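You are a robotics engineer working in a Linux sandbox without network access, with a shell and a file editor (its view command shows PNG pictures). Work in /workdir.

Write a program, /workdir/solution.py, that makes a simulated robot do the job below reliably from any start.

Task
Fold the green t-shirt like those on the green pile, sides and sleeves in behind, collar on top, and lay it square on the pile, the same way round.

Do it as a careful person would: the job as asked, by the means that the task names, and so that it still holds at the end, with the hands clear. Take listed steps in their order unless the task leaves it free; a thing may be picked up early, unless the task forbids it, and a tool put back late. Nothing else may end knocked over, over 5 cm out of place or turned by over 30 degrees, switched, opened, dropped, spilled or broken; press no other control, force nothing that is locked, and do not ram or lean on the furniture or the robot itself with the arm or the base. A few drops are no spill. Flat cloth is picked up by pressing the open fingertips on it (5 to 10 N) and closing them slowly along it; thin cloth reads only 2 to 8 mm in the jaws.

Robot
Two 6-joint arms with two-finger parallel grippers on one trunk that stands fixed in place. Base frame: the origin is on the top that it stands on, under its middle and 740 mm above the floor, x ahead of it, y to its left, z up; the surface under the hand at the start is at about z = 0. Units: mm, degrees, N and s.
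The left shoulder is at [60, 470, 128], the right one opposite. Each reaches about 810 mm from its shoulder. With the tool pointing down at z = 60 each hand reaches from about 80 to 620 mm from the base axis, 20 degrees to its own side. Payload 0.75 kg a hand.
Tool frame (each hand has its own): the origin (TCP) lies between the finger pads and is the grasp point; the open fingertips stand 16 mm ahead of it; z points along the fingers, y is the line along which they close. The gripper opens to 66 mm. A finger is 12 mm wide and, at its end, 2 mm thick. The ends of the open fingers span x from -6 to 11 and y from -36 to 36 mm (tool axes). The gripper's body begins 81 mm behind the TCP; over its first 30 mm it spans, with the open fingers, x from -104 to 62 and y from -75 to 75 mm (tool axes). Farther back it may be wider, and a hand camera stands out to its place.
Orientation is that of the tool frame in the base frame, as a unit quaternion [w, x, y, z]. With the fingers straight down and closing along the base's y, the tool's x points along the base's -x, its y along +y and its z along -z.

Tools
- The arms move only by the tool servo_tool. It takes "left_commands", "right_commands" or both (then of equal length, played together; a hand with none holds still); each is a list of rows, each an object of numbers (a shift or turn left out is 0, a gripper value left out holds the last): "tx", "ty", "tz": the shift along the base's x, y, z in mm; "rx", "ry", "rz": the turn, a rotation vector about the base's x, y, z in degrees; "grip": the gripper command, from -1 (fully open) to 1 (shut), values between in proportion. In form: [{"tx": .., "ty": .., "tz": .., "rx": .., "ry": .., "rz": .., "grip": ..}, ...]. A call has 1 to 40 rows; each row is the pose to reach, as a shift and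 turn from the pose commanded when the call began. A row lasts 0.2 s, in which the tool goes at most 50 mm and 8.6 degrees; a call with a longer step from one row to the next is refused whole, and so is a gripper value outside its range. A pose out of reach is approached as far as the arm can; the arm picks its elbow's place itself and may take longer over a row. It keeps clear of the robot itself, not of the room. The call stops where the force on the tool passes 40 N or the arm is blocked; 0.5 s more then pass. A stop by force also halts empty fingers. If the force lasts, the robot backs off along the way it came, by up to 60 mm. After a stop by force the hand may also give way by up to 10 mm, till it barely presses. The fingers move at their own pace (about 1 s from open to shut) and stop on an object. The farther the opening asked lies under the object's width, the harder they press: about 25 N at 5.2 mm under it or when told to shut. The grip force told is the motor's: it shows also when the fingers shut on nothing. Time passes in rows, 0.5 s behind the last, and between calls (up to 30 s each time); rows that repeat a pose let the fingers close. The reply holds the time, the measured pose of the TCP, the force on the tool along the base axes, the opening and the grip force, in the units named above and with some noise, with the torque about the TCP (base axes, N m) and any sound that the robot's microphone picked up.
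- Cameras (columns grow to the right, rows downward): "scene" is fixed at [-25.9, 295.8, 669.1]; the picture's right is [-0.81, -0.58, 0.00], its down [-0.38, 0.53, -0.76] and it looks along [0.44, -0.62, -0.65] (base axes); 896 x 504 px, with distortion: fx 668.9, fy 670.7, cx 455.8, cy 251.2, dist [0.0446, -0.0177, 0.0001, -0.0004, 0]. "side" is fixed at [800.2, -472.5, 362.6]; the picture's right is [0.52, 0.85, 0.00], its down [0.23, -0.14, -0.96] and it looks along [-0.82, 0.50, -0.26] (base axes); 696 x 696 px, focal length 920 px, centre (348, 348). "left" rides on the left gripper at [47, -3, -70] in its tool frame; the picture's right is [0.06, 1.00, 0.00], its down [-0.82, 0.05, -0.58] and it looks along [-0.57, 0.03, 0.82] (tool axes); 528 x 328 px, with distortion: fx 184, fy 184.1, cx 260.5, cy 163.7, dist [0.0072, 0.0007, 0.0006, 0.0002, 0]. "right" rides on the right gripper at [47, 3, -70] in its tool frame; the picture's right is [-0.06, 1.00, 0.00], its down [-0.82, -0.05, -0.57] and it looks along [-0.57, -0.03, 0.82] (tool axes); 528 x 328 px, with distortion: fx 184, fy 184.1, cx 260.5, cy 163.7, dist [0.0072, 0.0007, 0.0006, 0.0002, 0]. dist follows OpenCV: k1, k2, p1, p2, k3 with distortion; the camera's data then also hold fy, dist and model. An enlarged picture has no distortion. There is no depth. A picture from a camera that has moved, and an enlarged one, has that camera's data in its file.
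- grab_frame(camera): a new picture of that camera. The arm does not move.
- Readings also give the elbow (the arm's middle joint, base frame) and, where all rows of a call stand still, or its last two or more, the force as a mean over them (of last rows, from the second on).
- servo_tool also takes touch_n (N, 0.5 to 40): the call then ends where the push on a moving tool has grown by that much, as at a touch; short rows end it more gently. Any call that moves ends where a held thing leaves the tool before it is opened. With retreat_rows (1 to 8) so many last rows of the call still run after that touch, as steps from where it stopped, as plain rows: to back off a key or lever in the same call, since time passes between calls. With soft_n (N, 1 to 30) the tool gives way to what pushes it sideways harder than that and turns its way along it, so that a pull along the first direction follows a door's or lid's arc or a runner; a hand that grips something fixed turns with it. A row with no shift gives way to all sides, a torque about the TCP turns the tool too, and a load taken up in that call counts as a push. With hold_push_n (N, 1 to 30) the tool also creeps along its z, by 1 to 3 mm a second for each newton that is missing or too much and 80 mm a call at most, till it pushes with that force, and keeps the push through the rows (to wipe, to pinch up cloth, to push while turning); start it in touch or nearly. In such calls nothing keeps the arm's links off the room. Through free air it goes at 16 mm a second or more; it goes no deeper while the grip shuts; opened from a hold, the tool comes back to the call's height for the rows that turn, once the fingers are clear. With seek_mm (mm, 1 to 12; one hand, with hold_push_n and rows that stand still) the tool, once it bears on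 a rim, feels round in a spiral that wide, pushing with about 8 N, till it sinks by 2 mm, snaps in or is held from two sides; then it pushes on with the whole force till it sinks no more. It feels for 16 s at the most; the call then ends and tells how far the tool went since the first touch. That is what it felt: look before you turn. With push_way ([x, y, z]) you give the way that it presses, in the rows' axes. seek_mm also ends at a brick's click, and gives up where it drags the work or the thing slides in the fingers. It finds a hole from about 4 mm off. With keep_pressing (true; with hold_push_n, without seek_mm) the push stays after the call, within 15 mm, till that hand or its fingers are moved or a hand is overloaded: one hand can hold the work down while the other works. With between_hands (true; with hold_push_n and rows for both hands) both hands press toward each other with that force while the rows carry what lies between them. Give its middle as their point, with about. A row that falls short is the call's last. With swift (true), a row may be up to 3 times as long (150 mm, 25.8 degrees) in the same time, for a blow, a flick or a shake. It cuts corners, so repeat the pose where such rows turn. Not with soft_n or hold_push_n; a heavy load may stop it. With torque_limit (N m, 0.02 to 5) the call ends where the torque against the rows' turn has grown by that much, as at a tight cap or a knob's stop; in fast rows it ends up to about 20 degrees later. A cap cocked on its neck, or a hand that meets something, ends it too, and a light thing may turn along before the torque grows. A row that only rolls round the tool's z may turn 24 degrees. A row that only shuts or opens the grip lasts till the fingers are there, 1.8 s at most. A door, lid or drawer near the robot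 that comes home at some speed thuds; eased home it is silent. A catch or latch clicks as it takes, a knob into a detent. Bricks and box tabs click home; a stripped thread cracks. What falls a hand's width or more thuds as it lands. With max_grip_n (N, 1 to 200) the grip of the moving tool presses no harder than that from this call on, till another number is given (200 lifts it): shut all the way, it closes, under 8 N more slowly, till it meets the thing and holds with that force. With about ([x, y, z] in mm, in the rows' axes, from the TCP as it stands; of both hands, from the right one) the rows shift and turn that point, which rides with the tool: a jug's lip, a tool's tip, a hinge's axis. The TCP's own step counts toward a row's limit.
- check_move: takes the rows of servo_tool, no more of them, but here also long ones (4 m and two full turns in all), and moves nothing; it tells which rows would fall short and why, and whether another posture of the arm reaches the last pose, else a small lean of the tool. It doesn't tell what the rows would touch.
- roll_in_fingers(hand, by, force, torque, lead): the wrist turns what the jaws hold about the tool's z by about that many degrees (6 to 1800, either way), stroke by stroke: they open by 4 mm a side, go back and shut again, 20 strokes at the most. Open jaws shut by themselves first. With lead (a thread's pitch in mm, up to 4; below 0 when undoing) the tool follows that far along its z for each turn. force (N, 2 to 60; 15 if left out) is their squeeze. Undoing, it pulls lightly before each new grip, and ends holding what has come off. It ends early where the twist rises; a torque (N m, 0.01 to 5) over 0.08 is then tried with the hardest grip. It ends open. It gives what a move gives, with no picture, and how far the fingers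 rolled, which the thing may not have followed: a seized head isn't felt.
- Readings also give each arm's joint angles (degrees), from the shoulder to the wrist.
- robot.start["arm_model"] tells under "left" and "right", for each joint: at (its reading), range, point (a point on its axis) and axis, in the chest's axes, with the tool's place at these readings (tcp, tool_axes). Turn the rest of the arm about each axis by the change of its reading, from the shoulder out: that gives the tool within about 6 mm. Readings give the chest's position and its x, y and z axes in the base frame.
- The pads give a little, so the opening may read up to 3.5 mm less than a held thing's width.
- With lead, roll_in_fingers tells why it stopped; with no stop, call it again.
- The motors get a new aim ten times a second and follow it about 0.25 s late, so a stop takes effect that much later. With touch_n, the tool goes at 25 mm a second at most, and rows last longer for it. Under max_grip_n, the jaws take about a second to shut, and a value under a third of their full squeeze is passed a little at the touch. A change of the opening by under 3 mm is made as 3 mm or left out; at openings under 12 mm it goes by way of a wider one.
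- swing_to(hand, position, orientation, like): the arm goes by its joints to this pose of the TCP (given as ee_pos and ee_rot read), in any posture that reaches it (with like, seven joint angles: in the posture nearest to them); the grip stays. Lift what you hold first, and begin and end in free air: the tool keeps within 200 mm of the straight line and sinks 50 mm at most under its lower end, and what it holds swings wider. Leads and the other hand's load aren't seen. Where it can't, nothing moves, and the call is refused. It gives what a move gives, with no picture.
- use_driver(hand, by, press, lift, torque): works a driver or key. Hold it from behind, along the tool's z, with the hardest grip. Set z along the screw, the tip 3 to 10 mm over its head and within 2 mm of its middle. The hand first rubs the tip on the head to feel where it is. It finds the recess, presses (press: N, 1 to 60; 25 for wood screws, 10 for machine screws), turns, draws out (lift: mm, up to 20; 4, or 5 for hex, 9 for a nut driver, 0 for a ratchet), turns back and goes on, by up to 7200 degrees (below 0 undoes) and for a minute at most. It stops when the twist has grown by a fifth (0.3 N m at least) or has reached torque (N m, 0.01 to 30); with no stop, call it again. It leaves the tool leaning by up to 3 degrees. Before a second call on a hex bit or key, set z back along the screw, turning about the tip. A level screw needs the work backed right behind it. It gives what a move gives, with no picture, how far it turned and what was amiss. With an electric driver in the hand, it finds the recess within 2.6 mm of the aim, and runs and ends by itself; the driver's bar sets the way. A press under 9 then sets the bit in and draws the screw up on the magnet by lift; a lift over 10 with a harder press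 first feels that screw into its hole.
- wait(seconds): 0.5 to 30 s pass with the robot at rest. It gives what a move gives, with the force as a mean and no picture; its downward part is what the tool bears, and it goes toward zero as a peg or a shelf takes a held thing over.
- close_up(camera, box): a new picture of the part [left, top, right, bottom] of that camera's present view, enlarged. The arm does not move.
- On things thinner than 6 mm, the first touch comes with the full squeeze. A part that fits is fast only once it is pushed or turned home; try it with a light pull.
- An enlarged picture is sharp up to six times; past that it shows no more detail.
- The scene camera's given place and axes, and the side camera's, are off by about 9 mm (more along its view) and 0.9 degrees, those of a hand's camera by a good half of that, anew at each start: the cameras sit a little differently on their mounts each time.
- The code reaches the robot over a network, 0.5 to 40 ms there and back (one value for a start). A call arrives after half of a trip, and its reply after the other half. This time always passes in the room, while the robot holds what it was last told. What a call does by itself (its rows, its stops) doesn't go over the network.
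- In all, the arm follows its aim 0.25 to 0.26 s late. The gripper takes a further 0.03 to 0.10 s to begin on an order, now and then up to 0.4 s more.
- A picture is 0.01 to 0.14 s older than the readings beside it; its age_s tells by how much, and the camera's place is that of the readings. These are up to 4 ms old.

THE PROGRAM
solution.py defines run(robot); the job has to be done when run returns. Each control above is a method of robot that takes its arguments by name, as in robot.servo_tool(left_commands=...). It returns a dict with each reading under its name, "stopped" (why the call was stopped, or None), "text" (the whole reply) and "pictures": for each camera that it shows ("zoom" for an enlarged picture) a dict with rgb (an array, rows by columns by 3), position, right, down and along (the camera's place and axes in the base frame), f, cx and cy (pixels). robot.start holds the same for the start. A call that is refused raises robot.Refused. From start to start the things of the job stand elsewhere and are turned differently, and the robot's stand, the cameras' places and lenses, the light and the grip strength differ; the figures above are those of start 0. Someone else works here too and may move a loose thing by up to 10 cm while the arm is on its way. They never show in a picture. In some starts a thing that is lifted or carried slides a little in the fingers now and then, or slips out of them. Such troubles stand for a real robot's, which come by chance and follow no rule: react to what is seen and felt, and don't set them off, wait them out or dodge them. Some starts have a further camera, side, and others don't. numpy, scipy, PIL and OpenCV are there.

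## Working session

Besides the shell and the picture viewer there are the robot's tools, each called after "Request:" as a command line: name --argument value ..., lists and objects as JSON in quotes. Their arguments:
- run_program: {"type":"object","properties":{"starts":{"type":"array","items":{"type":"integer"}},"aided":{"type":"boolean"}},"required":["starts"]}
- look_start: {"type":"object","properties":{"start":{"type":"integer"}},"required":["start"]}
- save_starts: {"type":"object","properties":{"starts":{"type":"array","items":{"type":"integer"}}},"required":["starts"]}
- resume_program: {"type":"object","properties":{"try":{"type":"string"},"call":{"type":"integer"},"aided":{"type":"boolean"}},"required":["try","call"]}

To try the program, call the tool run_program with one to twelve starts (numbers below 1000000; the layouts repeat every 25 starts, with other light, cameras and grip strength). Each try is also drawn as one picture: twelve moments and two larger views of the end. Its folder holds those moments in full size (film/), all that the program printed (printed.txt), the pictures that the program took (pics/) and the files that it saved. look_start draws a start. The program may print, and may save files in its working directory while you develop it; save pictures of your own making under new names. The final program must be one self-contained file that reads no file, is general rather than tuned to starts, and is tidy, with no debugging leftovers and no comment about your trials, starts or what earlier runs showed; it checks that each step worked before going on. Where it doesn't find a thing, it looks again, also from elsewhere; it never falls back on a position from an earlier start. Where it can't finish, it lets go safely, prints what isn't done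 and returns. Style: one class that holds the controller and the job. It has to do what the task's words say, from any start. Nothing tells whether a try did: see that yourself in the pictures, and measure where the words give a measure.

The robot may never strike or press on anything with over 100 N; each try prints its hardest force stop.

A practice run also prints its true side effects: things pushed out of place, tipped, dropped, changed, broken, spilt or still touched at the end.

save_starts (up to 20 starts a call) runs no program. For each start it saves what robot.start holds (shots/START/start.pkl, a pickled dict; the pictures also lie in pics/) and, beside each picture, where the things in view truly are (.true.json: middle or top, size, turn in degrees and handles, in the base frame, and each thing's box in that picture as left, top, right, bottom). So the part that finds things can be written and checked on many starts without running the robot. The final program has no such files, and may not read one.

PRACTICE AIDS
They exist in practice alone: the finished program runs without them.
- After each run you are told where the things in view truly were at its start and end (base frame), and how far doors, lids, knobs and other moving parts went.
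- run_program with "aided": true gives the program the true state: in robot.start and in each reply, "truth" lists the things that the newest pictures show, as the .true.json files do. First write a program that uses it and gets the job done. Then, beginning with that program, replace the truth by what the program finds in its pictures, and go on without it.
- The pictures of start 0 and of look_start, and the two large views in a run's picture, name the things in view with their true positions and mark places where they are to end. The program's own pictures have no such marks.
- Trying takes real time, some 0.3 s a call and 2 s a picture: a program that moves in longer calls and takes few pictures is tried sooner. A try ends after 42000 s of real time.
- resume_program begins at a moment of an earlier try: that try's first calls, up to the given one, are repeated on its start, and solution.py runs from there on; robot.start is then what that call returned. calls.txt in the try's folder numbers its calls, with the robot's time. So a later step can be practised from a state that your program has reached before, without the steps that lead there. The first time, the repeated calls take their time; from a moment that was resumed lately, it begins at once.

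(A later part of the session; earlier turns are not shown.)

View /workdir/view/ov_scene0.png

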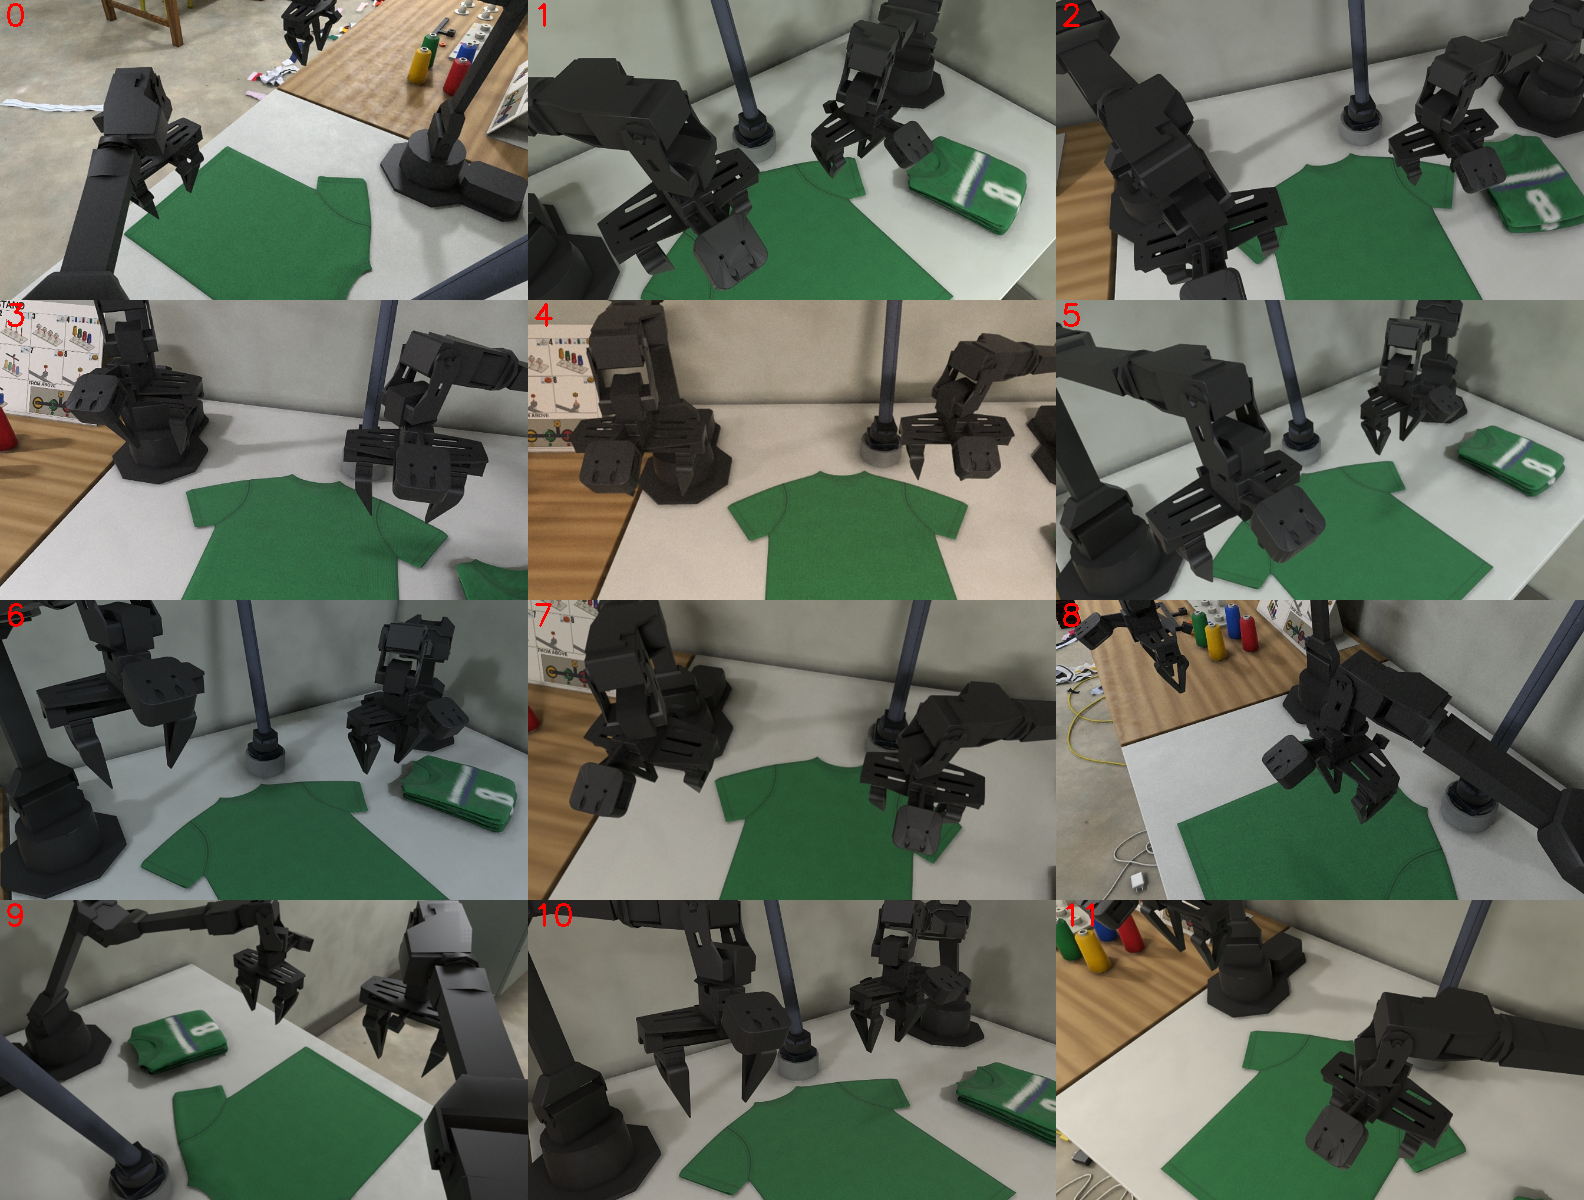

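View /workdir/view/ov_left0.png

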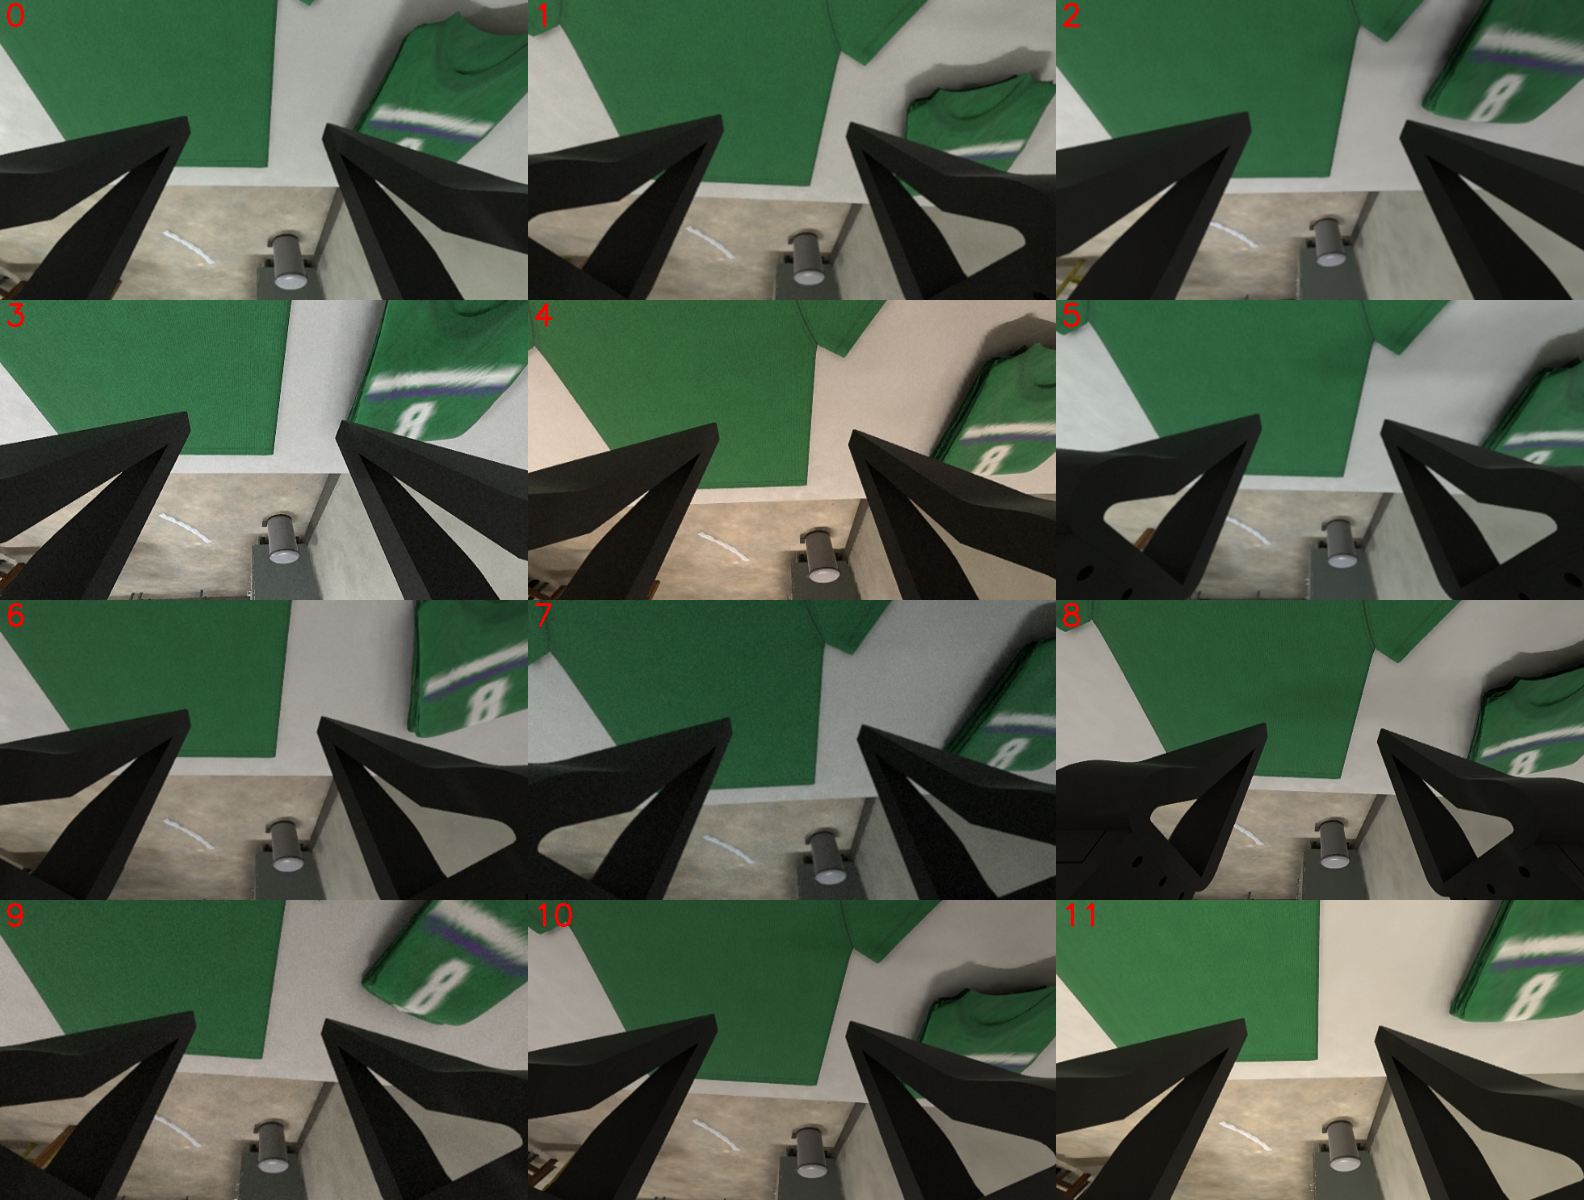

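```bash
cd /workdir; mkdir -p exp; cat > exp/lib.py <<'E'
import time, pickle
import numpy as np, cv2
from scipy.spatial.transform import Rotation as Rot, Slerp

def quat_R(q): return Rot.from_quat([q[1],q[2],q[3],q[0]])
DOWN = Rot.from_matrix(np.diag([-1.,1,-1]))
def ori(yaw=0., lean=0., toward=0.):
    """fingers down, turned by yaw; then tips leaned by `lean` toward compass direction `toward`."""
    a=np.radians(toward)
    ax=np.array([np.sin(a),-np.cos(a),0])
    return Rot.from_rotvec(ax*np.radians(lean))*Rot.from_euler('z',yaw,degrees=True)*DOWN

class B:
    def __init__(s, robot):
        s.r=robot; s.last=robot.start; s.n=0; s.t0=time.time(); s.log=[]
    def pos(s,h): return np.array(s.last[h+'_ee_pos'],float)
    def rot(s,h): return quat_R(s.last[h+'_ee_rot'])
    def show(s,tag,hs=('left','right')):
        L=s.last
        o=f"[{s.n}] {tag} t={L['clock']:.1f} real={time.time()-s.t0:.0f} stop={L['stopped']}"
        for h in hs:
            o+=f" | {h[0]} {L[h+'_ee_pos']} F{L[h+'_force']} w{L[h+'_width']} g{L[h+'_finger_force']}"
        print(o,flush=True)
    def servo(s,tag='',**k):
        s.last=s.r.servo_tool(**k); s.n+=1
        s.show(tag,[h for h in('left','right') if h+'_commands' in k]); return s.last
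    def rows(s,h,pts,speed=30.,turn=7.):
        """pts: list of (pos,rot or None,grip or None)"""
        p0,R0=s.pos(h),s.rot(h); out=[]; p,R=p0,R0
        for q,Q,g in pts:
            q=np.array(q,float); Q=R if Q is None else Q
            dv=(Q*R.inv()).as_rotvec()
            n=max(1,int(np.ceil(max(np.linalg.norm(q-p)/speed,np.degrees(np.linalg.norm(dv))/turn))))
            for i in range(1,n+1):
                out.append((p+(q-p)*i/n, Rot.from_rotvec(dv*i/n)*R, g))
            p,R=q,Q
        return out
    def play(s,plans,tag='',**k):
        n=max(len(v) for v in plans.values())
        base={h:(s.pos(h),s.rot(h)) for h in plans}
        for a in range(0,n,40):
            args={}
            for h,v in plans.items():
                v=v+[v[-1]]*(n-len(v)); rows=[]
                p0,R0=base[h]
                for p,R,g in v[a:a+40]:
                    d=p-p0; rv=(R*R0.inv()).as_rotvec(degrees=True)
                    row=dict(zip(('tx','ty','tz','rx','ry','rz'),map(float,(*d,*rv))))
                    if g is not None: row['grip']=float(g)
                    rows.append(row)
                base[h]=(p,R); args[h+'_commands']=rows
            s.servo(tag,**args,**k)
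            if s.last['stopped']: break
        return s.last
    def go(s,h,p,R=None,g=None,speed=45.,tag='go',**k):
        return s.play({h:s.rows(h,[(p,R,g)],speed)},tag,**k)
    def pic(s,cam,name=None):
        r=s.r.grab_frame(camera=cam); s.n+=1
        p=r['pictures'][cam]
        if name: cv2.imwrite(f'{name}_{cam}.jpg',p['rgb'][...,::-1])
        if 'truth' in r:
            for t in r['truth'] if isinstance(r['truth'],list) else [r['truth']]:
                if isinstance(t,dict) and t.get('name')=='green t-shirt': print('   truth',{k:v for k,v in t.items() if k not in('name','box','corners')})
        return p
E
cat > exp/e1.py <<'E'
def run(robot):
    b=B(robot)
    print(robot.start.keys()); print(robot.start.get('truth'))
    b.play({'left':b.rows('left',[([300,250,260],ori(0),-1)],45),'right':b.rows('right',[([480,-235,60],ori(0),-1)],45)},'above')
    print(b.last['text']); print(b.last.keys(), b.last['pictures'].keys())
    b.go('right',[480,-235,30],ori(0))
    b.go('right',[480,-235,0],ori(0),speed=5,touch_n=4,tag='touch')
    print(b.last['text'])
    b.pic('right','a')
    b.servo('press',right_commands=[{}]*4,hold_push_n=7)
    print(b.last['text'])
    b.servo('close',right_commands=[{'grip':g} for g in np.linspace(-0.8,1,10)]+[{'grip':1}]*2,hold_push_n=7)
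    print(b.last['text'])
    b.pic('right','b')
    p=b.pos('right')
    b.go('right',p+[0,0,70],speed=20)
    b.pic('right','c'); b.pic('scene','c'); b.pic('side','c')
    b.go('right',p+[0,0,150],speed=20)
    b.pic('right','d'); b.pic('scene','d'); b.pic('side','d')
    b.show('end')
E
cat exp/lib.py exp/e1.py > solution.py
```

```text
(no output)
```

Request:
run_program --starts '[0]' --aided true

```text
start 0: the program ran to its end; ended at 19 s after 15 calls; force stops 0; side effects: sports tee is still touched; picture: runs/004_start0/film.png
truly, at the start (base frame, mm): green t-shirt middle [279.0, -100.0, 2.0], its own corners (two of the hem, then the upper outer ends) [[510.0, 67.0, 2.0], [511.0, -266.0, 2.0], [164.0, -352.0, 3.0], [164.0, 153.0, 3.0]], the middle of its top edge [76.0, -100.0, 2.0], 100% lying open; folded green t-shirt middle [387.0, 282.0, 31.0], turned 80.0 degrees; folded green t-shirt middle [391.0, 295.0, 10.0], turned 77.0 degrees
truly, at the end (base frame, mm): green t-shirt middle [336.0, -139.0, 28.0], its own corners (two of the hem, then the upper outer ends) [[575.0, -43.0, 1.0], [513.0, -233.0, 157.0], [251.0, -376.0, 2.0], [240.0, 112.0, 3.0]], the middle of its top edge [141.0, -137.0, 2.0], 86% lying open; folded green t-shirt middle [387.0, 282.0, 31.0], turned 80.0 degrees; folded green t-shirt middle [391.0, 295.0, 10.0], turned 77.0 degrees
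0.1, 0.6]
left_mean force: [0.44, -0.66, 0.47]
left_moment: [0.07, -0.03, 0.03]
left_width: 66.0
left_finger_force: 0.0
left_joint angles: [42.7, -6.1, 0.0, 89.9, 0.3, 96.0, 42.6]
left_elbow: [80.0, 451.0, 433.1]
right_ee_pos: [487.5, -226.8, 19.3]
right_ee_rot: [0.017, -0.003, 1.0, 0.012]
right_force: [-1.0, -0.9, 7.3]
right_mean force: [-1.49, 0.33, 8.13]
right_moment: [0.12, 0.02, 0.01]
right_width: 6.2
right_finger_force: 5.1
right_joint angles: [29.5, 32.9, 0.0, 82.5, 0.3, 62.3, 29.0]
right_elbow: [245.1, -365.0, 348.1]
right joints allow a turn about the tool's z of: [140.0, -200.0]
chest position: [0.0, 0.0, 128.0]
chest axes: [[1.0, 0.0, 0.0001], [0.0, 1.0, -0.0001], [-0.0001, 0.0001, 1.0]]
   truth {'centre': [291.0, -110.0, 3.0], 'top_z': 28.0, 'own_corners': [[531.0, 40.0, 2.0], [509.0, -234.0, 2.0], [168.0, -355.0, 2.0], [190.0, 146.0, 2.0]], 'lies_open': 1.0, 'neck': [88.0, -101.0, 2.0]}
[8] go t=16.6 real=246 stop=None | r [481.8, -230.7, 67.5] F[0.1, 0.2, -2.3] w5.5 g2.5
   truth {'centre': [292.0, -113.0, 7.0], 'top_z': 76.0, 'own_corners': [[535.0, 31.0, 2.0], [502.0, -238.0, 50.0], [167.0, -356.0, 2.0], [195.0, 145.0, 3.0]], 'lies_open': 1.0, 'neck': [90.0, -101.0, 2.0]}
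   truth {'centre': [292.0, -113.0, 7.0], 'top_z': 76.0, 'own_corners': [[535.0, 31.0, 2.0], [502.0, -238.0, 50.0], [167.0, -356.0, 2.0], [195.0, 145.0, 3.0]], 'lies_open': 1.0, 'neck': [90.0, -101.0, 2.0]}
   truth {'centre': [292.0, -113.0, 7.0], 'top_z': 76.0, 'own_corners': [[535.0, 31.0, 2.0], [502.0, -238.0, 50.0], [167.0, -356.0, 2.0], [195.0, 145.0, 3.0]], 'lies_open': 1.0, 'neck': [90.0, -101.0, 2.0]}
[12] go t=18.5 real=286 stop=None | r [492.3, -225.6, 174.5] F[-3.1, -1.4, -2.0] w5.5 g2.8
   truth {'centre': [336.0, -139.0, 28.0], 'top_z': 183.0, 'own_corners': [[575.0, -43.0, 1.0], [513.0, -233.0, 157.0], [251.0, -376.0, 2.0], [240.0, 112.0, 3.0]], 'lies_open': 0.86, 'neck': [141.0, -137.0, 2.0]}
   truth {'centre': [336.0, -139.0, 28.0], 'top_z': 183.0, 'own_corners': [[575.0, -43.0, 1.0], [513.0, -233.0, 157.0], [251.0, -376.0, 2.0], [240.0, 112.0, 3.0]], 'lies_open': 0.86, 'neck': [141.0, -137.0, 2.0]}
   truth {'centre': [336.0, -139.0, 28.0], 'top_z': 183.0, 'own_corners': [[575.0, -43.0, 1.0], [513.0, -233.0, 157.0], [251.0, -376.0, 2.0], [240.0, 112.0, 3.0]], 'lies_open': 0.86, 'neck': [141.0, -137.0, 2.0]}
[15] end t=18.5 real=291 stop=None | l [299.1, 247.9, 265.4] F[0.8, -0.3, -0.5] w66.0 g0.0 | r [492.3, -225.6, 174.5] F[-3.1, -1.4, -2.0] w5.5 g2.8
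```

```bash
cd /workdir; ls -R runs/004_start0; cat runs/004_start0/calls.txt; head -c 5000 runs/004_start0/printed.txt
```

```text
runs/004_start0:
a_right.jpg
b_right.jpg
c_right.jpg
c_scene.jpg
c_side.jpg
calls.txt
d_right.jpg
d_scene.jpg
d_side.jpg
film
film.png
pics
printed.txt
solution.py

runs/004_start0/film:
00_0s.png
01_0s.png
02_6s.png
03_6s.png
04_15s.png
05_15s.png
06_17s.png
07_17s.png
08_19s.png
09_19s.png
10_19s.png
11_19s.png

runs/004_start0/pics:
000_left.json
000_left.png
000_right.json
000_right.png
000_scene.json
000_scene.png
000_side.json
000_side.png
004_right.json
004_right.png
009_right.json
009_right.png
011_right.json
011_right.png
012_scene.json
012_scene.png
013_side.json
013_side.png
015_right.json
015_right.png
016_scene.json
016_scene.png
017_side.json
017_side.png
1 2.1 s servo_tool
2 2.9 s servo_tool
3 4.6 s servo_tool
4 4.6 s grab_frame
5 6.0 s servo_tool
6 15.3 s servo_tool
7 15.3 s grab_frame
8 16.6 s servo_tool
9 16.7 s grab_frame
10 16.7 s grab_frame
11 16.8 s grab_frame
12 18.5 s servo_tool
13 18.5 s grab_frame
14 18.6 s grab_frame
15 18.6 s grab_frame
dict_keys(['stopped', 'text', 'clock', 'left_ee_pos', 'left_ee_rot', 'left_force', 'left_moment', 'left_width', 'left_finger_force', 'left_joint angles', 'left_elbow', 'right_ee_pos', 'right_ee_rot', 'right_force', 'right_moment', 'right_width', 'right_finger_force', 'right_joint angles', 'right_elbow', 'chest position', 'chest axes', 'truth', 'pictures', 'arm_model'])
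[{'name': 'green t-shirt', 'centre': [279.0, -100.0, 2.0], 'corners': [[164.0, 153.0, 3.0], [164.0, -352.0, 3.0], [511.0, -266.0, 2.0], [510.0, 67.0, 2.0]], 'top_z': 8.0, 'own_corners': [[510.0, 67.0, 2.0], [511.0, -266.0, 2.0], [164.0, -352.0, 3.0], [164.0, 153.0, 3.0]], 'lies_open': 1.0, 'neck': [76.0, -100.0, 2.0]}, {'name': 'folded green t-shirt', 'centre': [387.0, 282.0, 31.0], 'size': [189.0, 229.0, 21.0], 'yaw': 80.0, 'tilt': 0, 'foot_top_z': [21.0, 42.0]}, {'name': 'folded green t-shirt', 'centre': [391.0, 295.0, 10.0], 'size': [189.0, 229.0, 21.0], 'yaw': 77.0, 'tilt': 0, 'foot_top_z': [-2.0, 22.0]}]
[1] above t=2.1 real=2 stop=None | l [299.3, 247.5, 265.7] F[3.9, -3.6, 2.1] w66.0 g0.0 | r [473.8, -240.0, 57.2] F[-5.0, -3.7, 0.7] w66.0 g0.1
clock: 2.1
left_ee_pos: [299.3, 247.5, 265.7]
left_ee_rot: [0.001, 0.001, 1.0, -0.003]
left_force: [3.9, -3.6, 2.1]
left_moment: [0.01, -0.04, 0.06]
left_width: 66.0
left_finger_force: 0.0
left_joint angles: [42.8, -6.0, 0.0, 89.7, 0.2, 96.0, 42.6]
left_elbow: [80.0, 451.0, 433.1]
right_ee_pos: [473.8, -240.0, 57.2]
right_ee_rot: [-0.002, 0.0, 1.0, -0.002]
right_force: [-5.0, -3.7, 0.7]
right_moment: [0.01, 0.04, 0.04]
right_width: 66.0
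right_finger_force: 0.1
right_joint angles: [29.1, 28.3, 0.0, 82.6, -0.1, 69.5, 29.1]
right_elbow: [229.9, -374.9, 364.0]
left joints allow a turn about the tool's z of: [210.0, -130.0]
right joints allow a turn about the tool's z of: [140.0, -200.0]
chest position: [0.0, 0.0, 128.0]
chest axes: [[1.0, 0.0001, 0.0], [-0.0001, 1.0, 0.0], [0.0, 0.0, 1.0]]
dict_keys(['stopped', 'text', 'clock', 'left_ee_pos', 'left_ee_rot', 'left_force', 'left_moment', 'left_width', 'left_finger_force', 'left_joint angles', 'left_elbow', 'right_ee_pos', 'right_ee_rot', 'right_force', 'right_moment', 'right_width', 'right_finger_force', 'right_joint angles', 'right_elbow', "left joints allow a turn about the tool's z of", "right joints allow a turn about the tool's z of", 'chest position', 'chest axes', 'truth', 'pictures']) dict_keys([])
[2] go t=2.9 real=2 stop=None | r [481.2, -235.0, 30.3] F[-3.0, -2.2, 0.8] w66.0 g0.1
[3] touch t=4.6 real=18 stop=stopped in row 6 (right hand): the force on the tool changed by as much as was asked; the commanded pose now lies on the row's line, as far along as the tool got | r [484.8, -232.1, 20.3] F[0.3, 0.1, 1.8] w65.9 g0.1
clock: 4.6
left_ee_pos: [299.2, 247.8, 265.6]
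left_ee_rot: [0.0, 0.001, 1.0, -0.003]
left_force: [0.3, -1.2, 0.5]
left_moment: [0.08, 0.05, -0.01]
left_width: 66.0
left_finger_force: 0.0
left_joint angles: [42.7, -6.1, 0.0, 89.8, 0.2, 96.0, 42.6]
left_elbow: [80.0, 451.0, 433.1]
right_ee_pos: [484.8, -232.1, 20.3]
right_ee_rot: [0.007, 0.001, 1.0, 0.006]
right_force: [0.3, 0.1, 1.8]
right_moment: [0.12, -0.05, -0.04]
right_width: 65.9
right_finger_force: 0.1
right_joint angles: [29.1, 32.7, 0.0, 82.6, 0.3, 63.7, 29.1]
right_elbow: [245.1, -366.9, 347.9]
right joints allow a turn about the tool's z of: [140.0, -200.0]
chest position: [0.0, 0.0, 128.0]
chest axes: [[1.0, 0.0, 0.0001], [0.0, 1.0, 0.0], [-0.0001, 0.0, 1.0]]
stopped in row 6 (right hand): the force on the tool changed by as much as was asked; the commanded pose now lies on the row's line, as far along as the tool got
   truth {'centre': [279.0, -100.0, 2.0], 'top_z': 7.0, 'own_corners': [[510.0, 67.0, 2.0], [511.0, -266.0, 3.0], [164.0, -352.0, 3.0], [164.0, 153.0, 3.0]], 'lies_open': 1.0, 'neck': [76.0, -100.0, 2.0]}
[5] press t=6.0 real=37 stop=None | r [487.7, -229.9, 20.1] F[0.6, -0.2, 7.7] w65.8 g0.0
clock: 6.0
left_ee_pos: [299.2, 247.8, 265.5]
left_ee_rot: [0.0, 0.001, 1.0, -0.003]
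left_force: [1.1, -1.5, 0.9]
left_mean force: [0.67, -0.75, 0.63]
left_moment: [0.06, 0.02, 0.03]
left_width: 66.0
left_finger_force: 0.1
left_joint angles: [42.7, -6.1, 0.0, 89.8, 0.2, 96.0, 42.6]
left_elbow: [80.0, 451.0, 433.1]
right_ee_pos: [487.7, -229.9, 20.1]
right_ee_rot: [0.015, 0.002, 1.0, 0.012]
right_force: [0.6, -0.2, 7.7]
right_mean force: [0.37, 0.13, 4.16]
right_moment: [0.14, 0.12, 0.02]
right_width: 65.8
right_finger_force: 0.0
right_joint angles: [29.1, 32.7, 0.0, 82.7, 0.4, 62.5, 29.1]
right_elbow: [245.1, -366.9, 347.9]
right joints allow a turn about the tool's z of: [140.0, -200.0]
chest position: [0.0, 0.0, 128.0]
chest axes: [[1.0, 0.0, 0.0001], [0.0, 1.0, 0.0], [-0.0001, 0.0, 1.0]]
[6] close t=15.3 real=219 stop=None | r [487.5, -226.8, 19.3] F[-1.0, -0.9, 7.3] w6.2 g5.1
clock: 15.3
left_ee_pos: [299.1, 247.9, 265.4]
left_ee_rot: [0.0, 0.001, 1.0, -0.003]
left_force: [1.1, -0.1, 0.6]
left_mean force: [0.44, -0.66, 0.47]
left_moment: [0.07, -0.03, 0.03]
l
```

View /workdir/runs/004_start0/film.png

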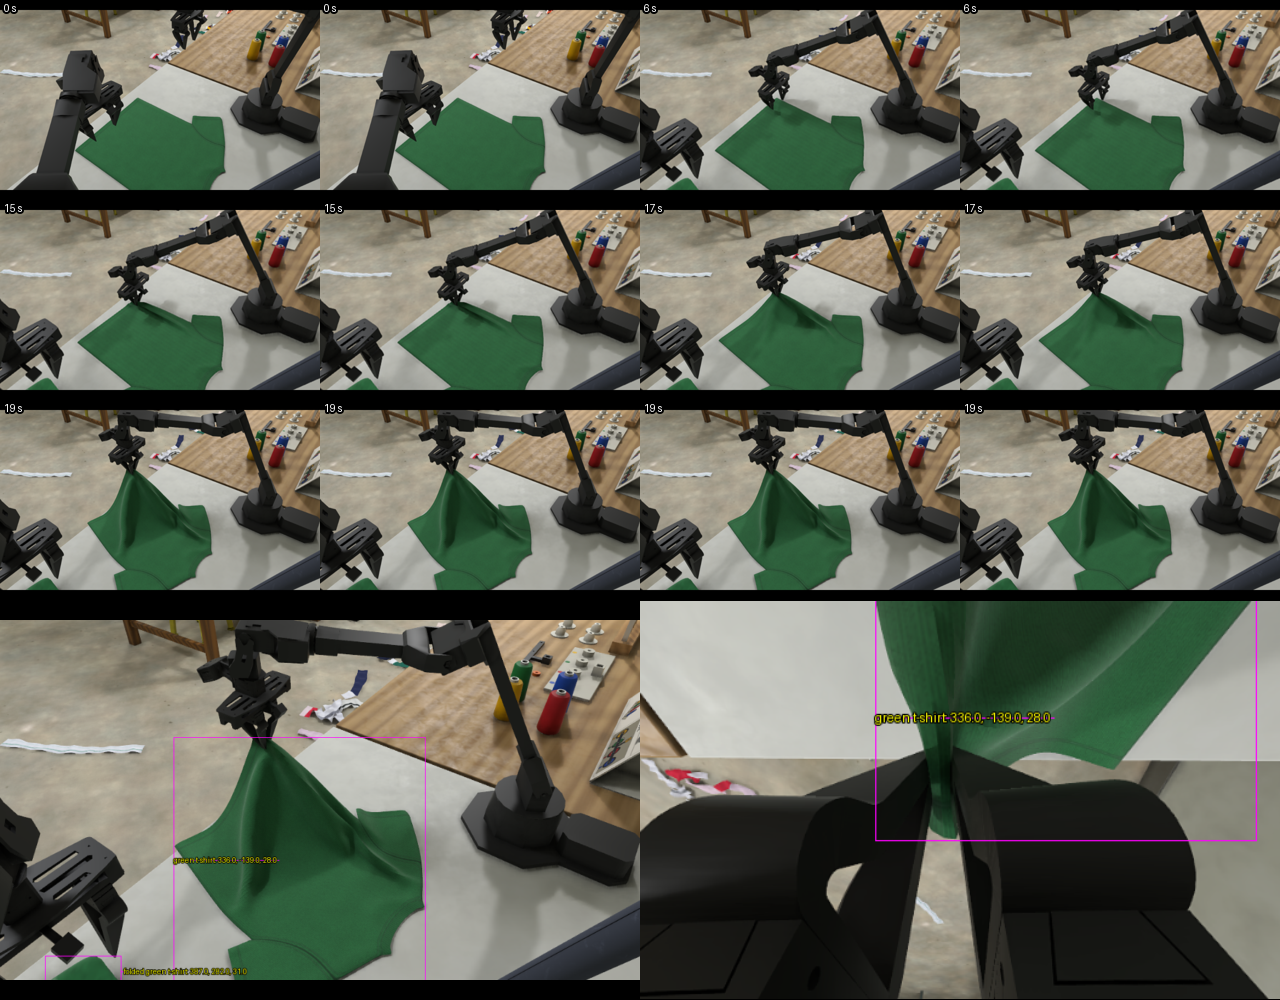

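```bash
cd /workdir; cat > tools/mont.py <<'E'
import sys, cv2, numpy as np, os
out=sys.argv[1]; cols=int(sys.argv[2]); W=int(sys.argv[3]); fs=sys.argv[4:]
ims=[]
for f in fs:
    im=cv2.imread(f); h=int(im.shape[0]*W/im.shape[1]); im=cv2.resize(im,(W,h),interpolation=cv2.INTER_AREA if W<im.shape[1] else cv2.INTER_CUBIC)
    cv2.putText(im,os.path.basename(f)[:-4],(4,16),0,0.5,(0,0,255),1); ims.append(im)
rows=[]
for i in range(0,len(ims),cols):
    r=ims[i:i+cols]; H=max(x.shape[0] for x in r)
    r=[np.pad(x,((0,H-x.shape[0]),(0,0),(0,0))) for x in r]+[np.zeros((H,W,3),np.uint8)]*(cols-len(r))
    rows.append(np.hstack(r))
cv2.imwrite(out,np.vstack(rows))
E
R=runs/004_start0; python3 tools/mont.py view/m.png 2 700 $R/pics/004_right.png $R/pics/009_right.png $R/pics/011_right.png $R/pics/012_scene.png $R/pics/013_side.png $R/pics/017_side.png; python3 - <<'E'
import cv2
im=cv2.imread('/workdir/shots/6/pics/000_scene.png'); a=cv2.resize(im[240:420,660:896],None,fx=3,fy=3,interpolation=cv2.INTER_CUBIC)
im=cv2.imread('/workdir/shots/9/pics/000_scene.png'); b=cv2.resize(im[150:330,180:416],None,fx=3,fy=3,interpolation=cv2.INTER_CUBIC)
import numpy as np
cv2.imwrite('/workdir/view/p.png',np.hstack([a,b]))
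E
```

```text
(no output)
```

View /workdir/view/m.png

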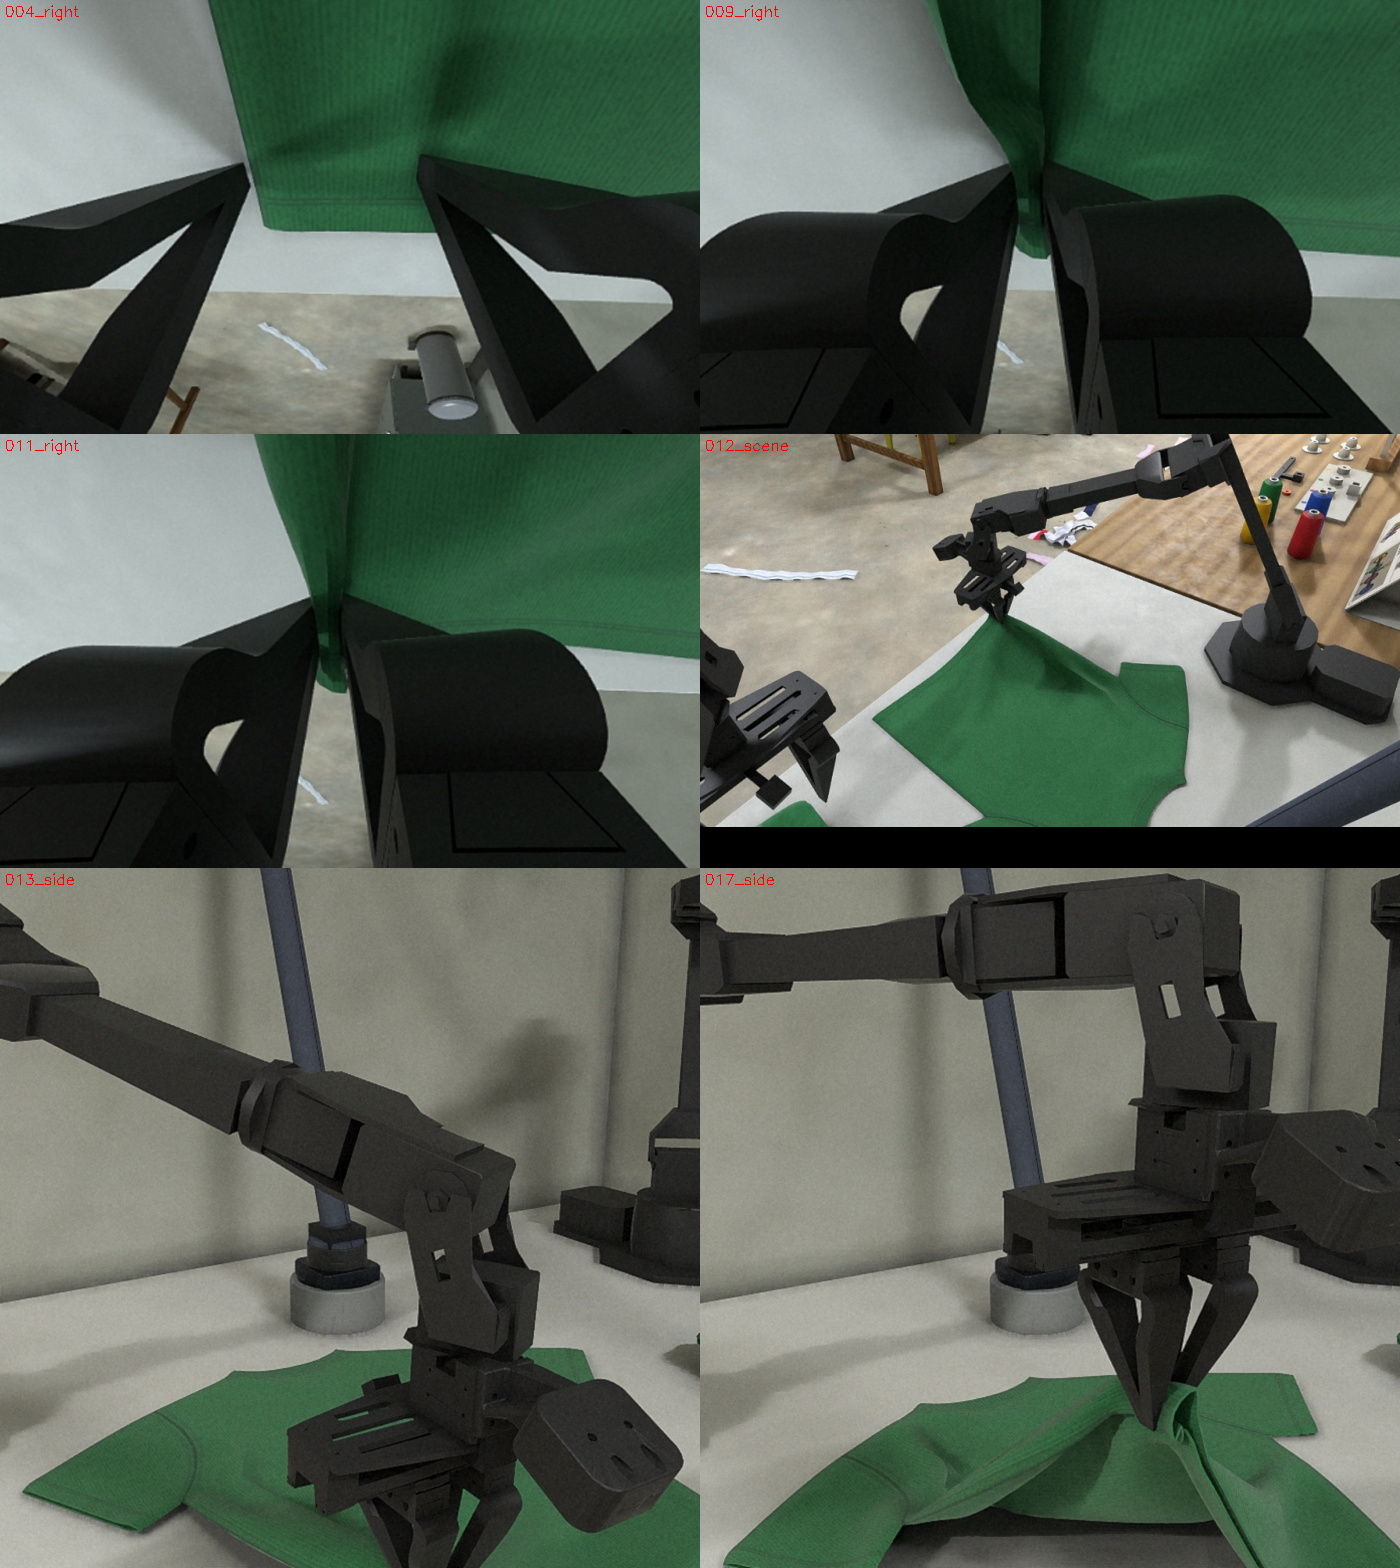

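View /workdir/view/p.png

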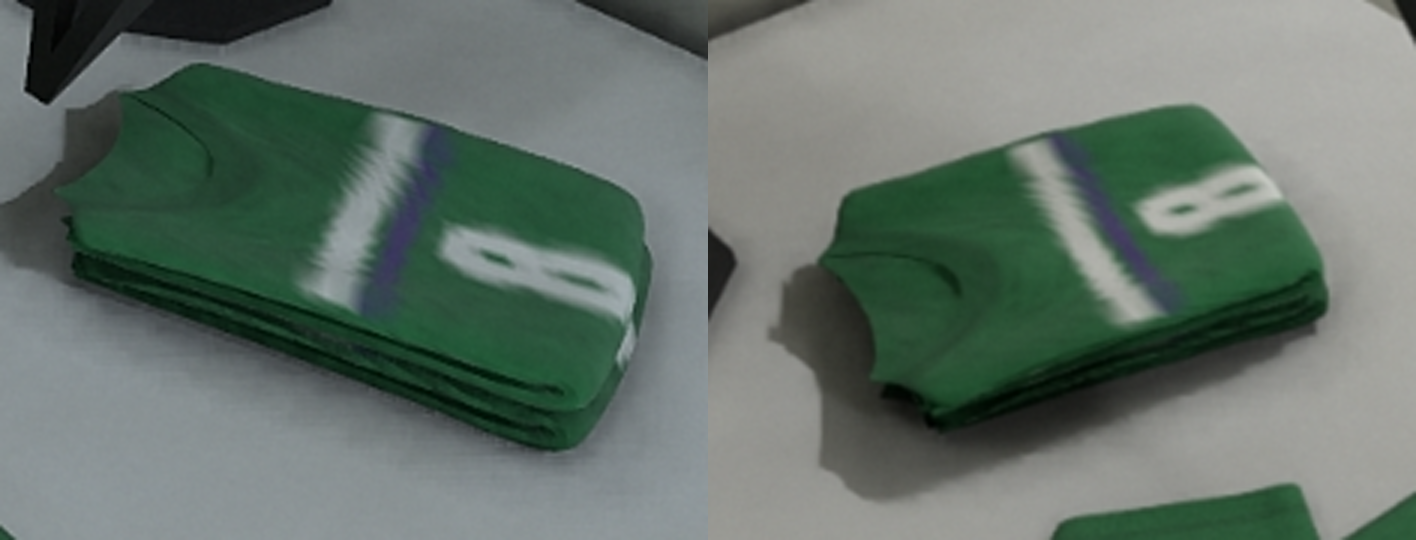

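```bash
cd /workdir; which gcc cc g++ clang; python3 -c "import numba" ; pip list 2>/dev/null | head -30; cat > exp/e2.py <<'E'
def run(robot):
    b=B(robot); data=[]
    def snap(c):
        r=robot.grab_frame(camera=c); p=r['pictures'][c]
        data.append((c,{k:v for k,v in r.items() if k not in('pictures','text')},p))
    L=[([300,420,300],ori(0)),([250,0,350],ori(0)),([130,0,300],ori(0)),([330,100,330],ori(90,10,-90)),([300,0,350],ori(90,10,-90)),([300,0,200],ori(90,10,-90)),([300,-20,330],ori(-90,15,-90)),([300,100,330],ori(-90,0,-90)),([440,40,100],ori(0)),([150,120,100],ori(0)),([300,300,300],ori(0)),([300,420,300],ori(0))]
    R=[([250,-100,350],ori(0)),([130,-100,300],ori(0)),([300,-200,350],ori(90)),([300,-200,200],ori(90)),([300,-50,350],ori(-90)),([300,-100,200],ori(-90)),([440,-240,100],ori(0)),([150,-300,100],ori(0)),([300,-420,300],ori(0))]
    b.play({'left':b.rows('left',[(*L[0],-1)],45),'right':b.rows('right',[(*R[-1],-1)],45)},'park')
    snap('scene')
    if 'side' in robot.start['pictures']: snap('side')
    for h,S in (('left',L[1:]),('right',R)):
        for p,Q in S:
            b.play({h:b.rows(h,[(p,Q,None)],45)},'v'); b.last=robot.wait(seconds=0.5); snap(h)
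    for c,r,p in data: p['rgb']=cv2.imencode('.png',p['rgb'])[1]
    pickle.dump(data,open('data.pkl','wb'))
E
cat exp/lib.py exp/e2.py > solution.py
```

```text
which: no gcc in (/usr/local/sbin:/usr/local/bin:/usr/sbin:/usr/bin:/sbin:/bin)
which: no cc in (/usr/local/sbin:/usr/local/bin:/usr/sbin:/usr/bin:/sbin:/bin)
which: no g++ in (/usr/local/sbin:/usr/local/bin:/usr/sbin:/usr/bin:/sbin:/bin)
which: no clang in (/usr/local/sbin:/usr/local/bin:/usr/sbin:/usr/bin:/sbin:/bin)
Traceback (most recent call last):
  File "<string>", line 1, in <module>
    import numba
ModuleNotFoundError: No module named 'numba'
```

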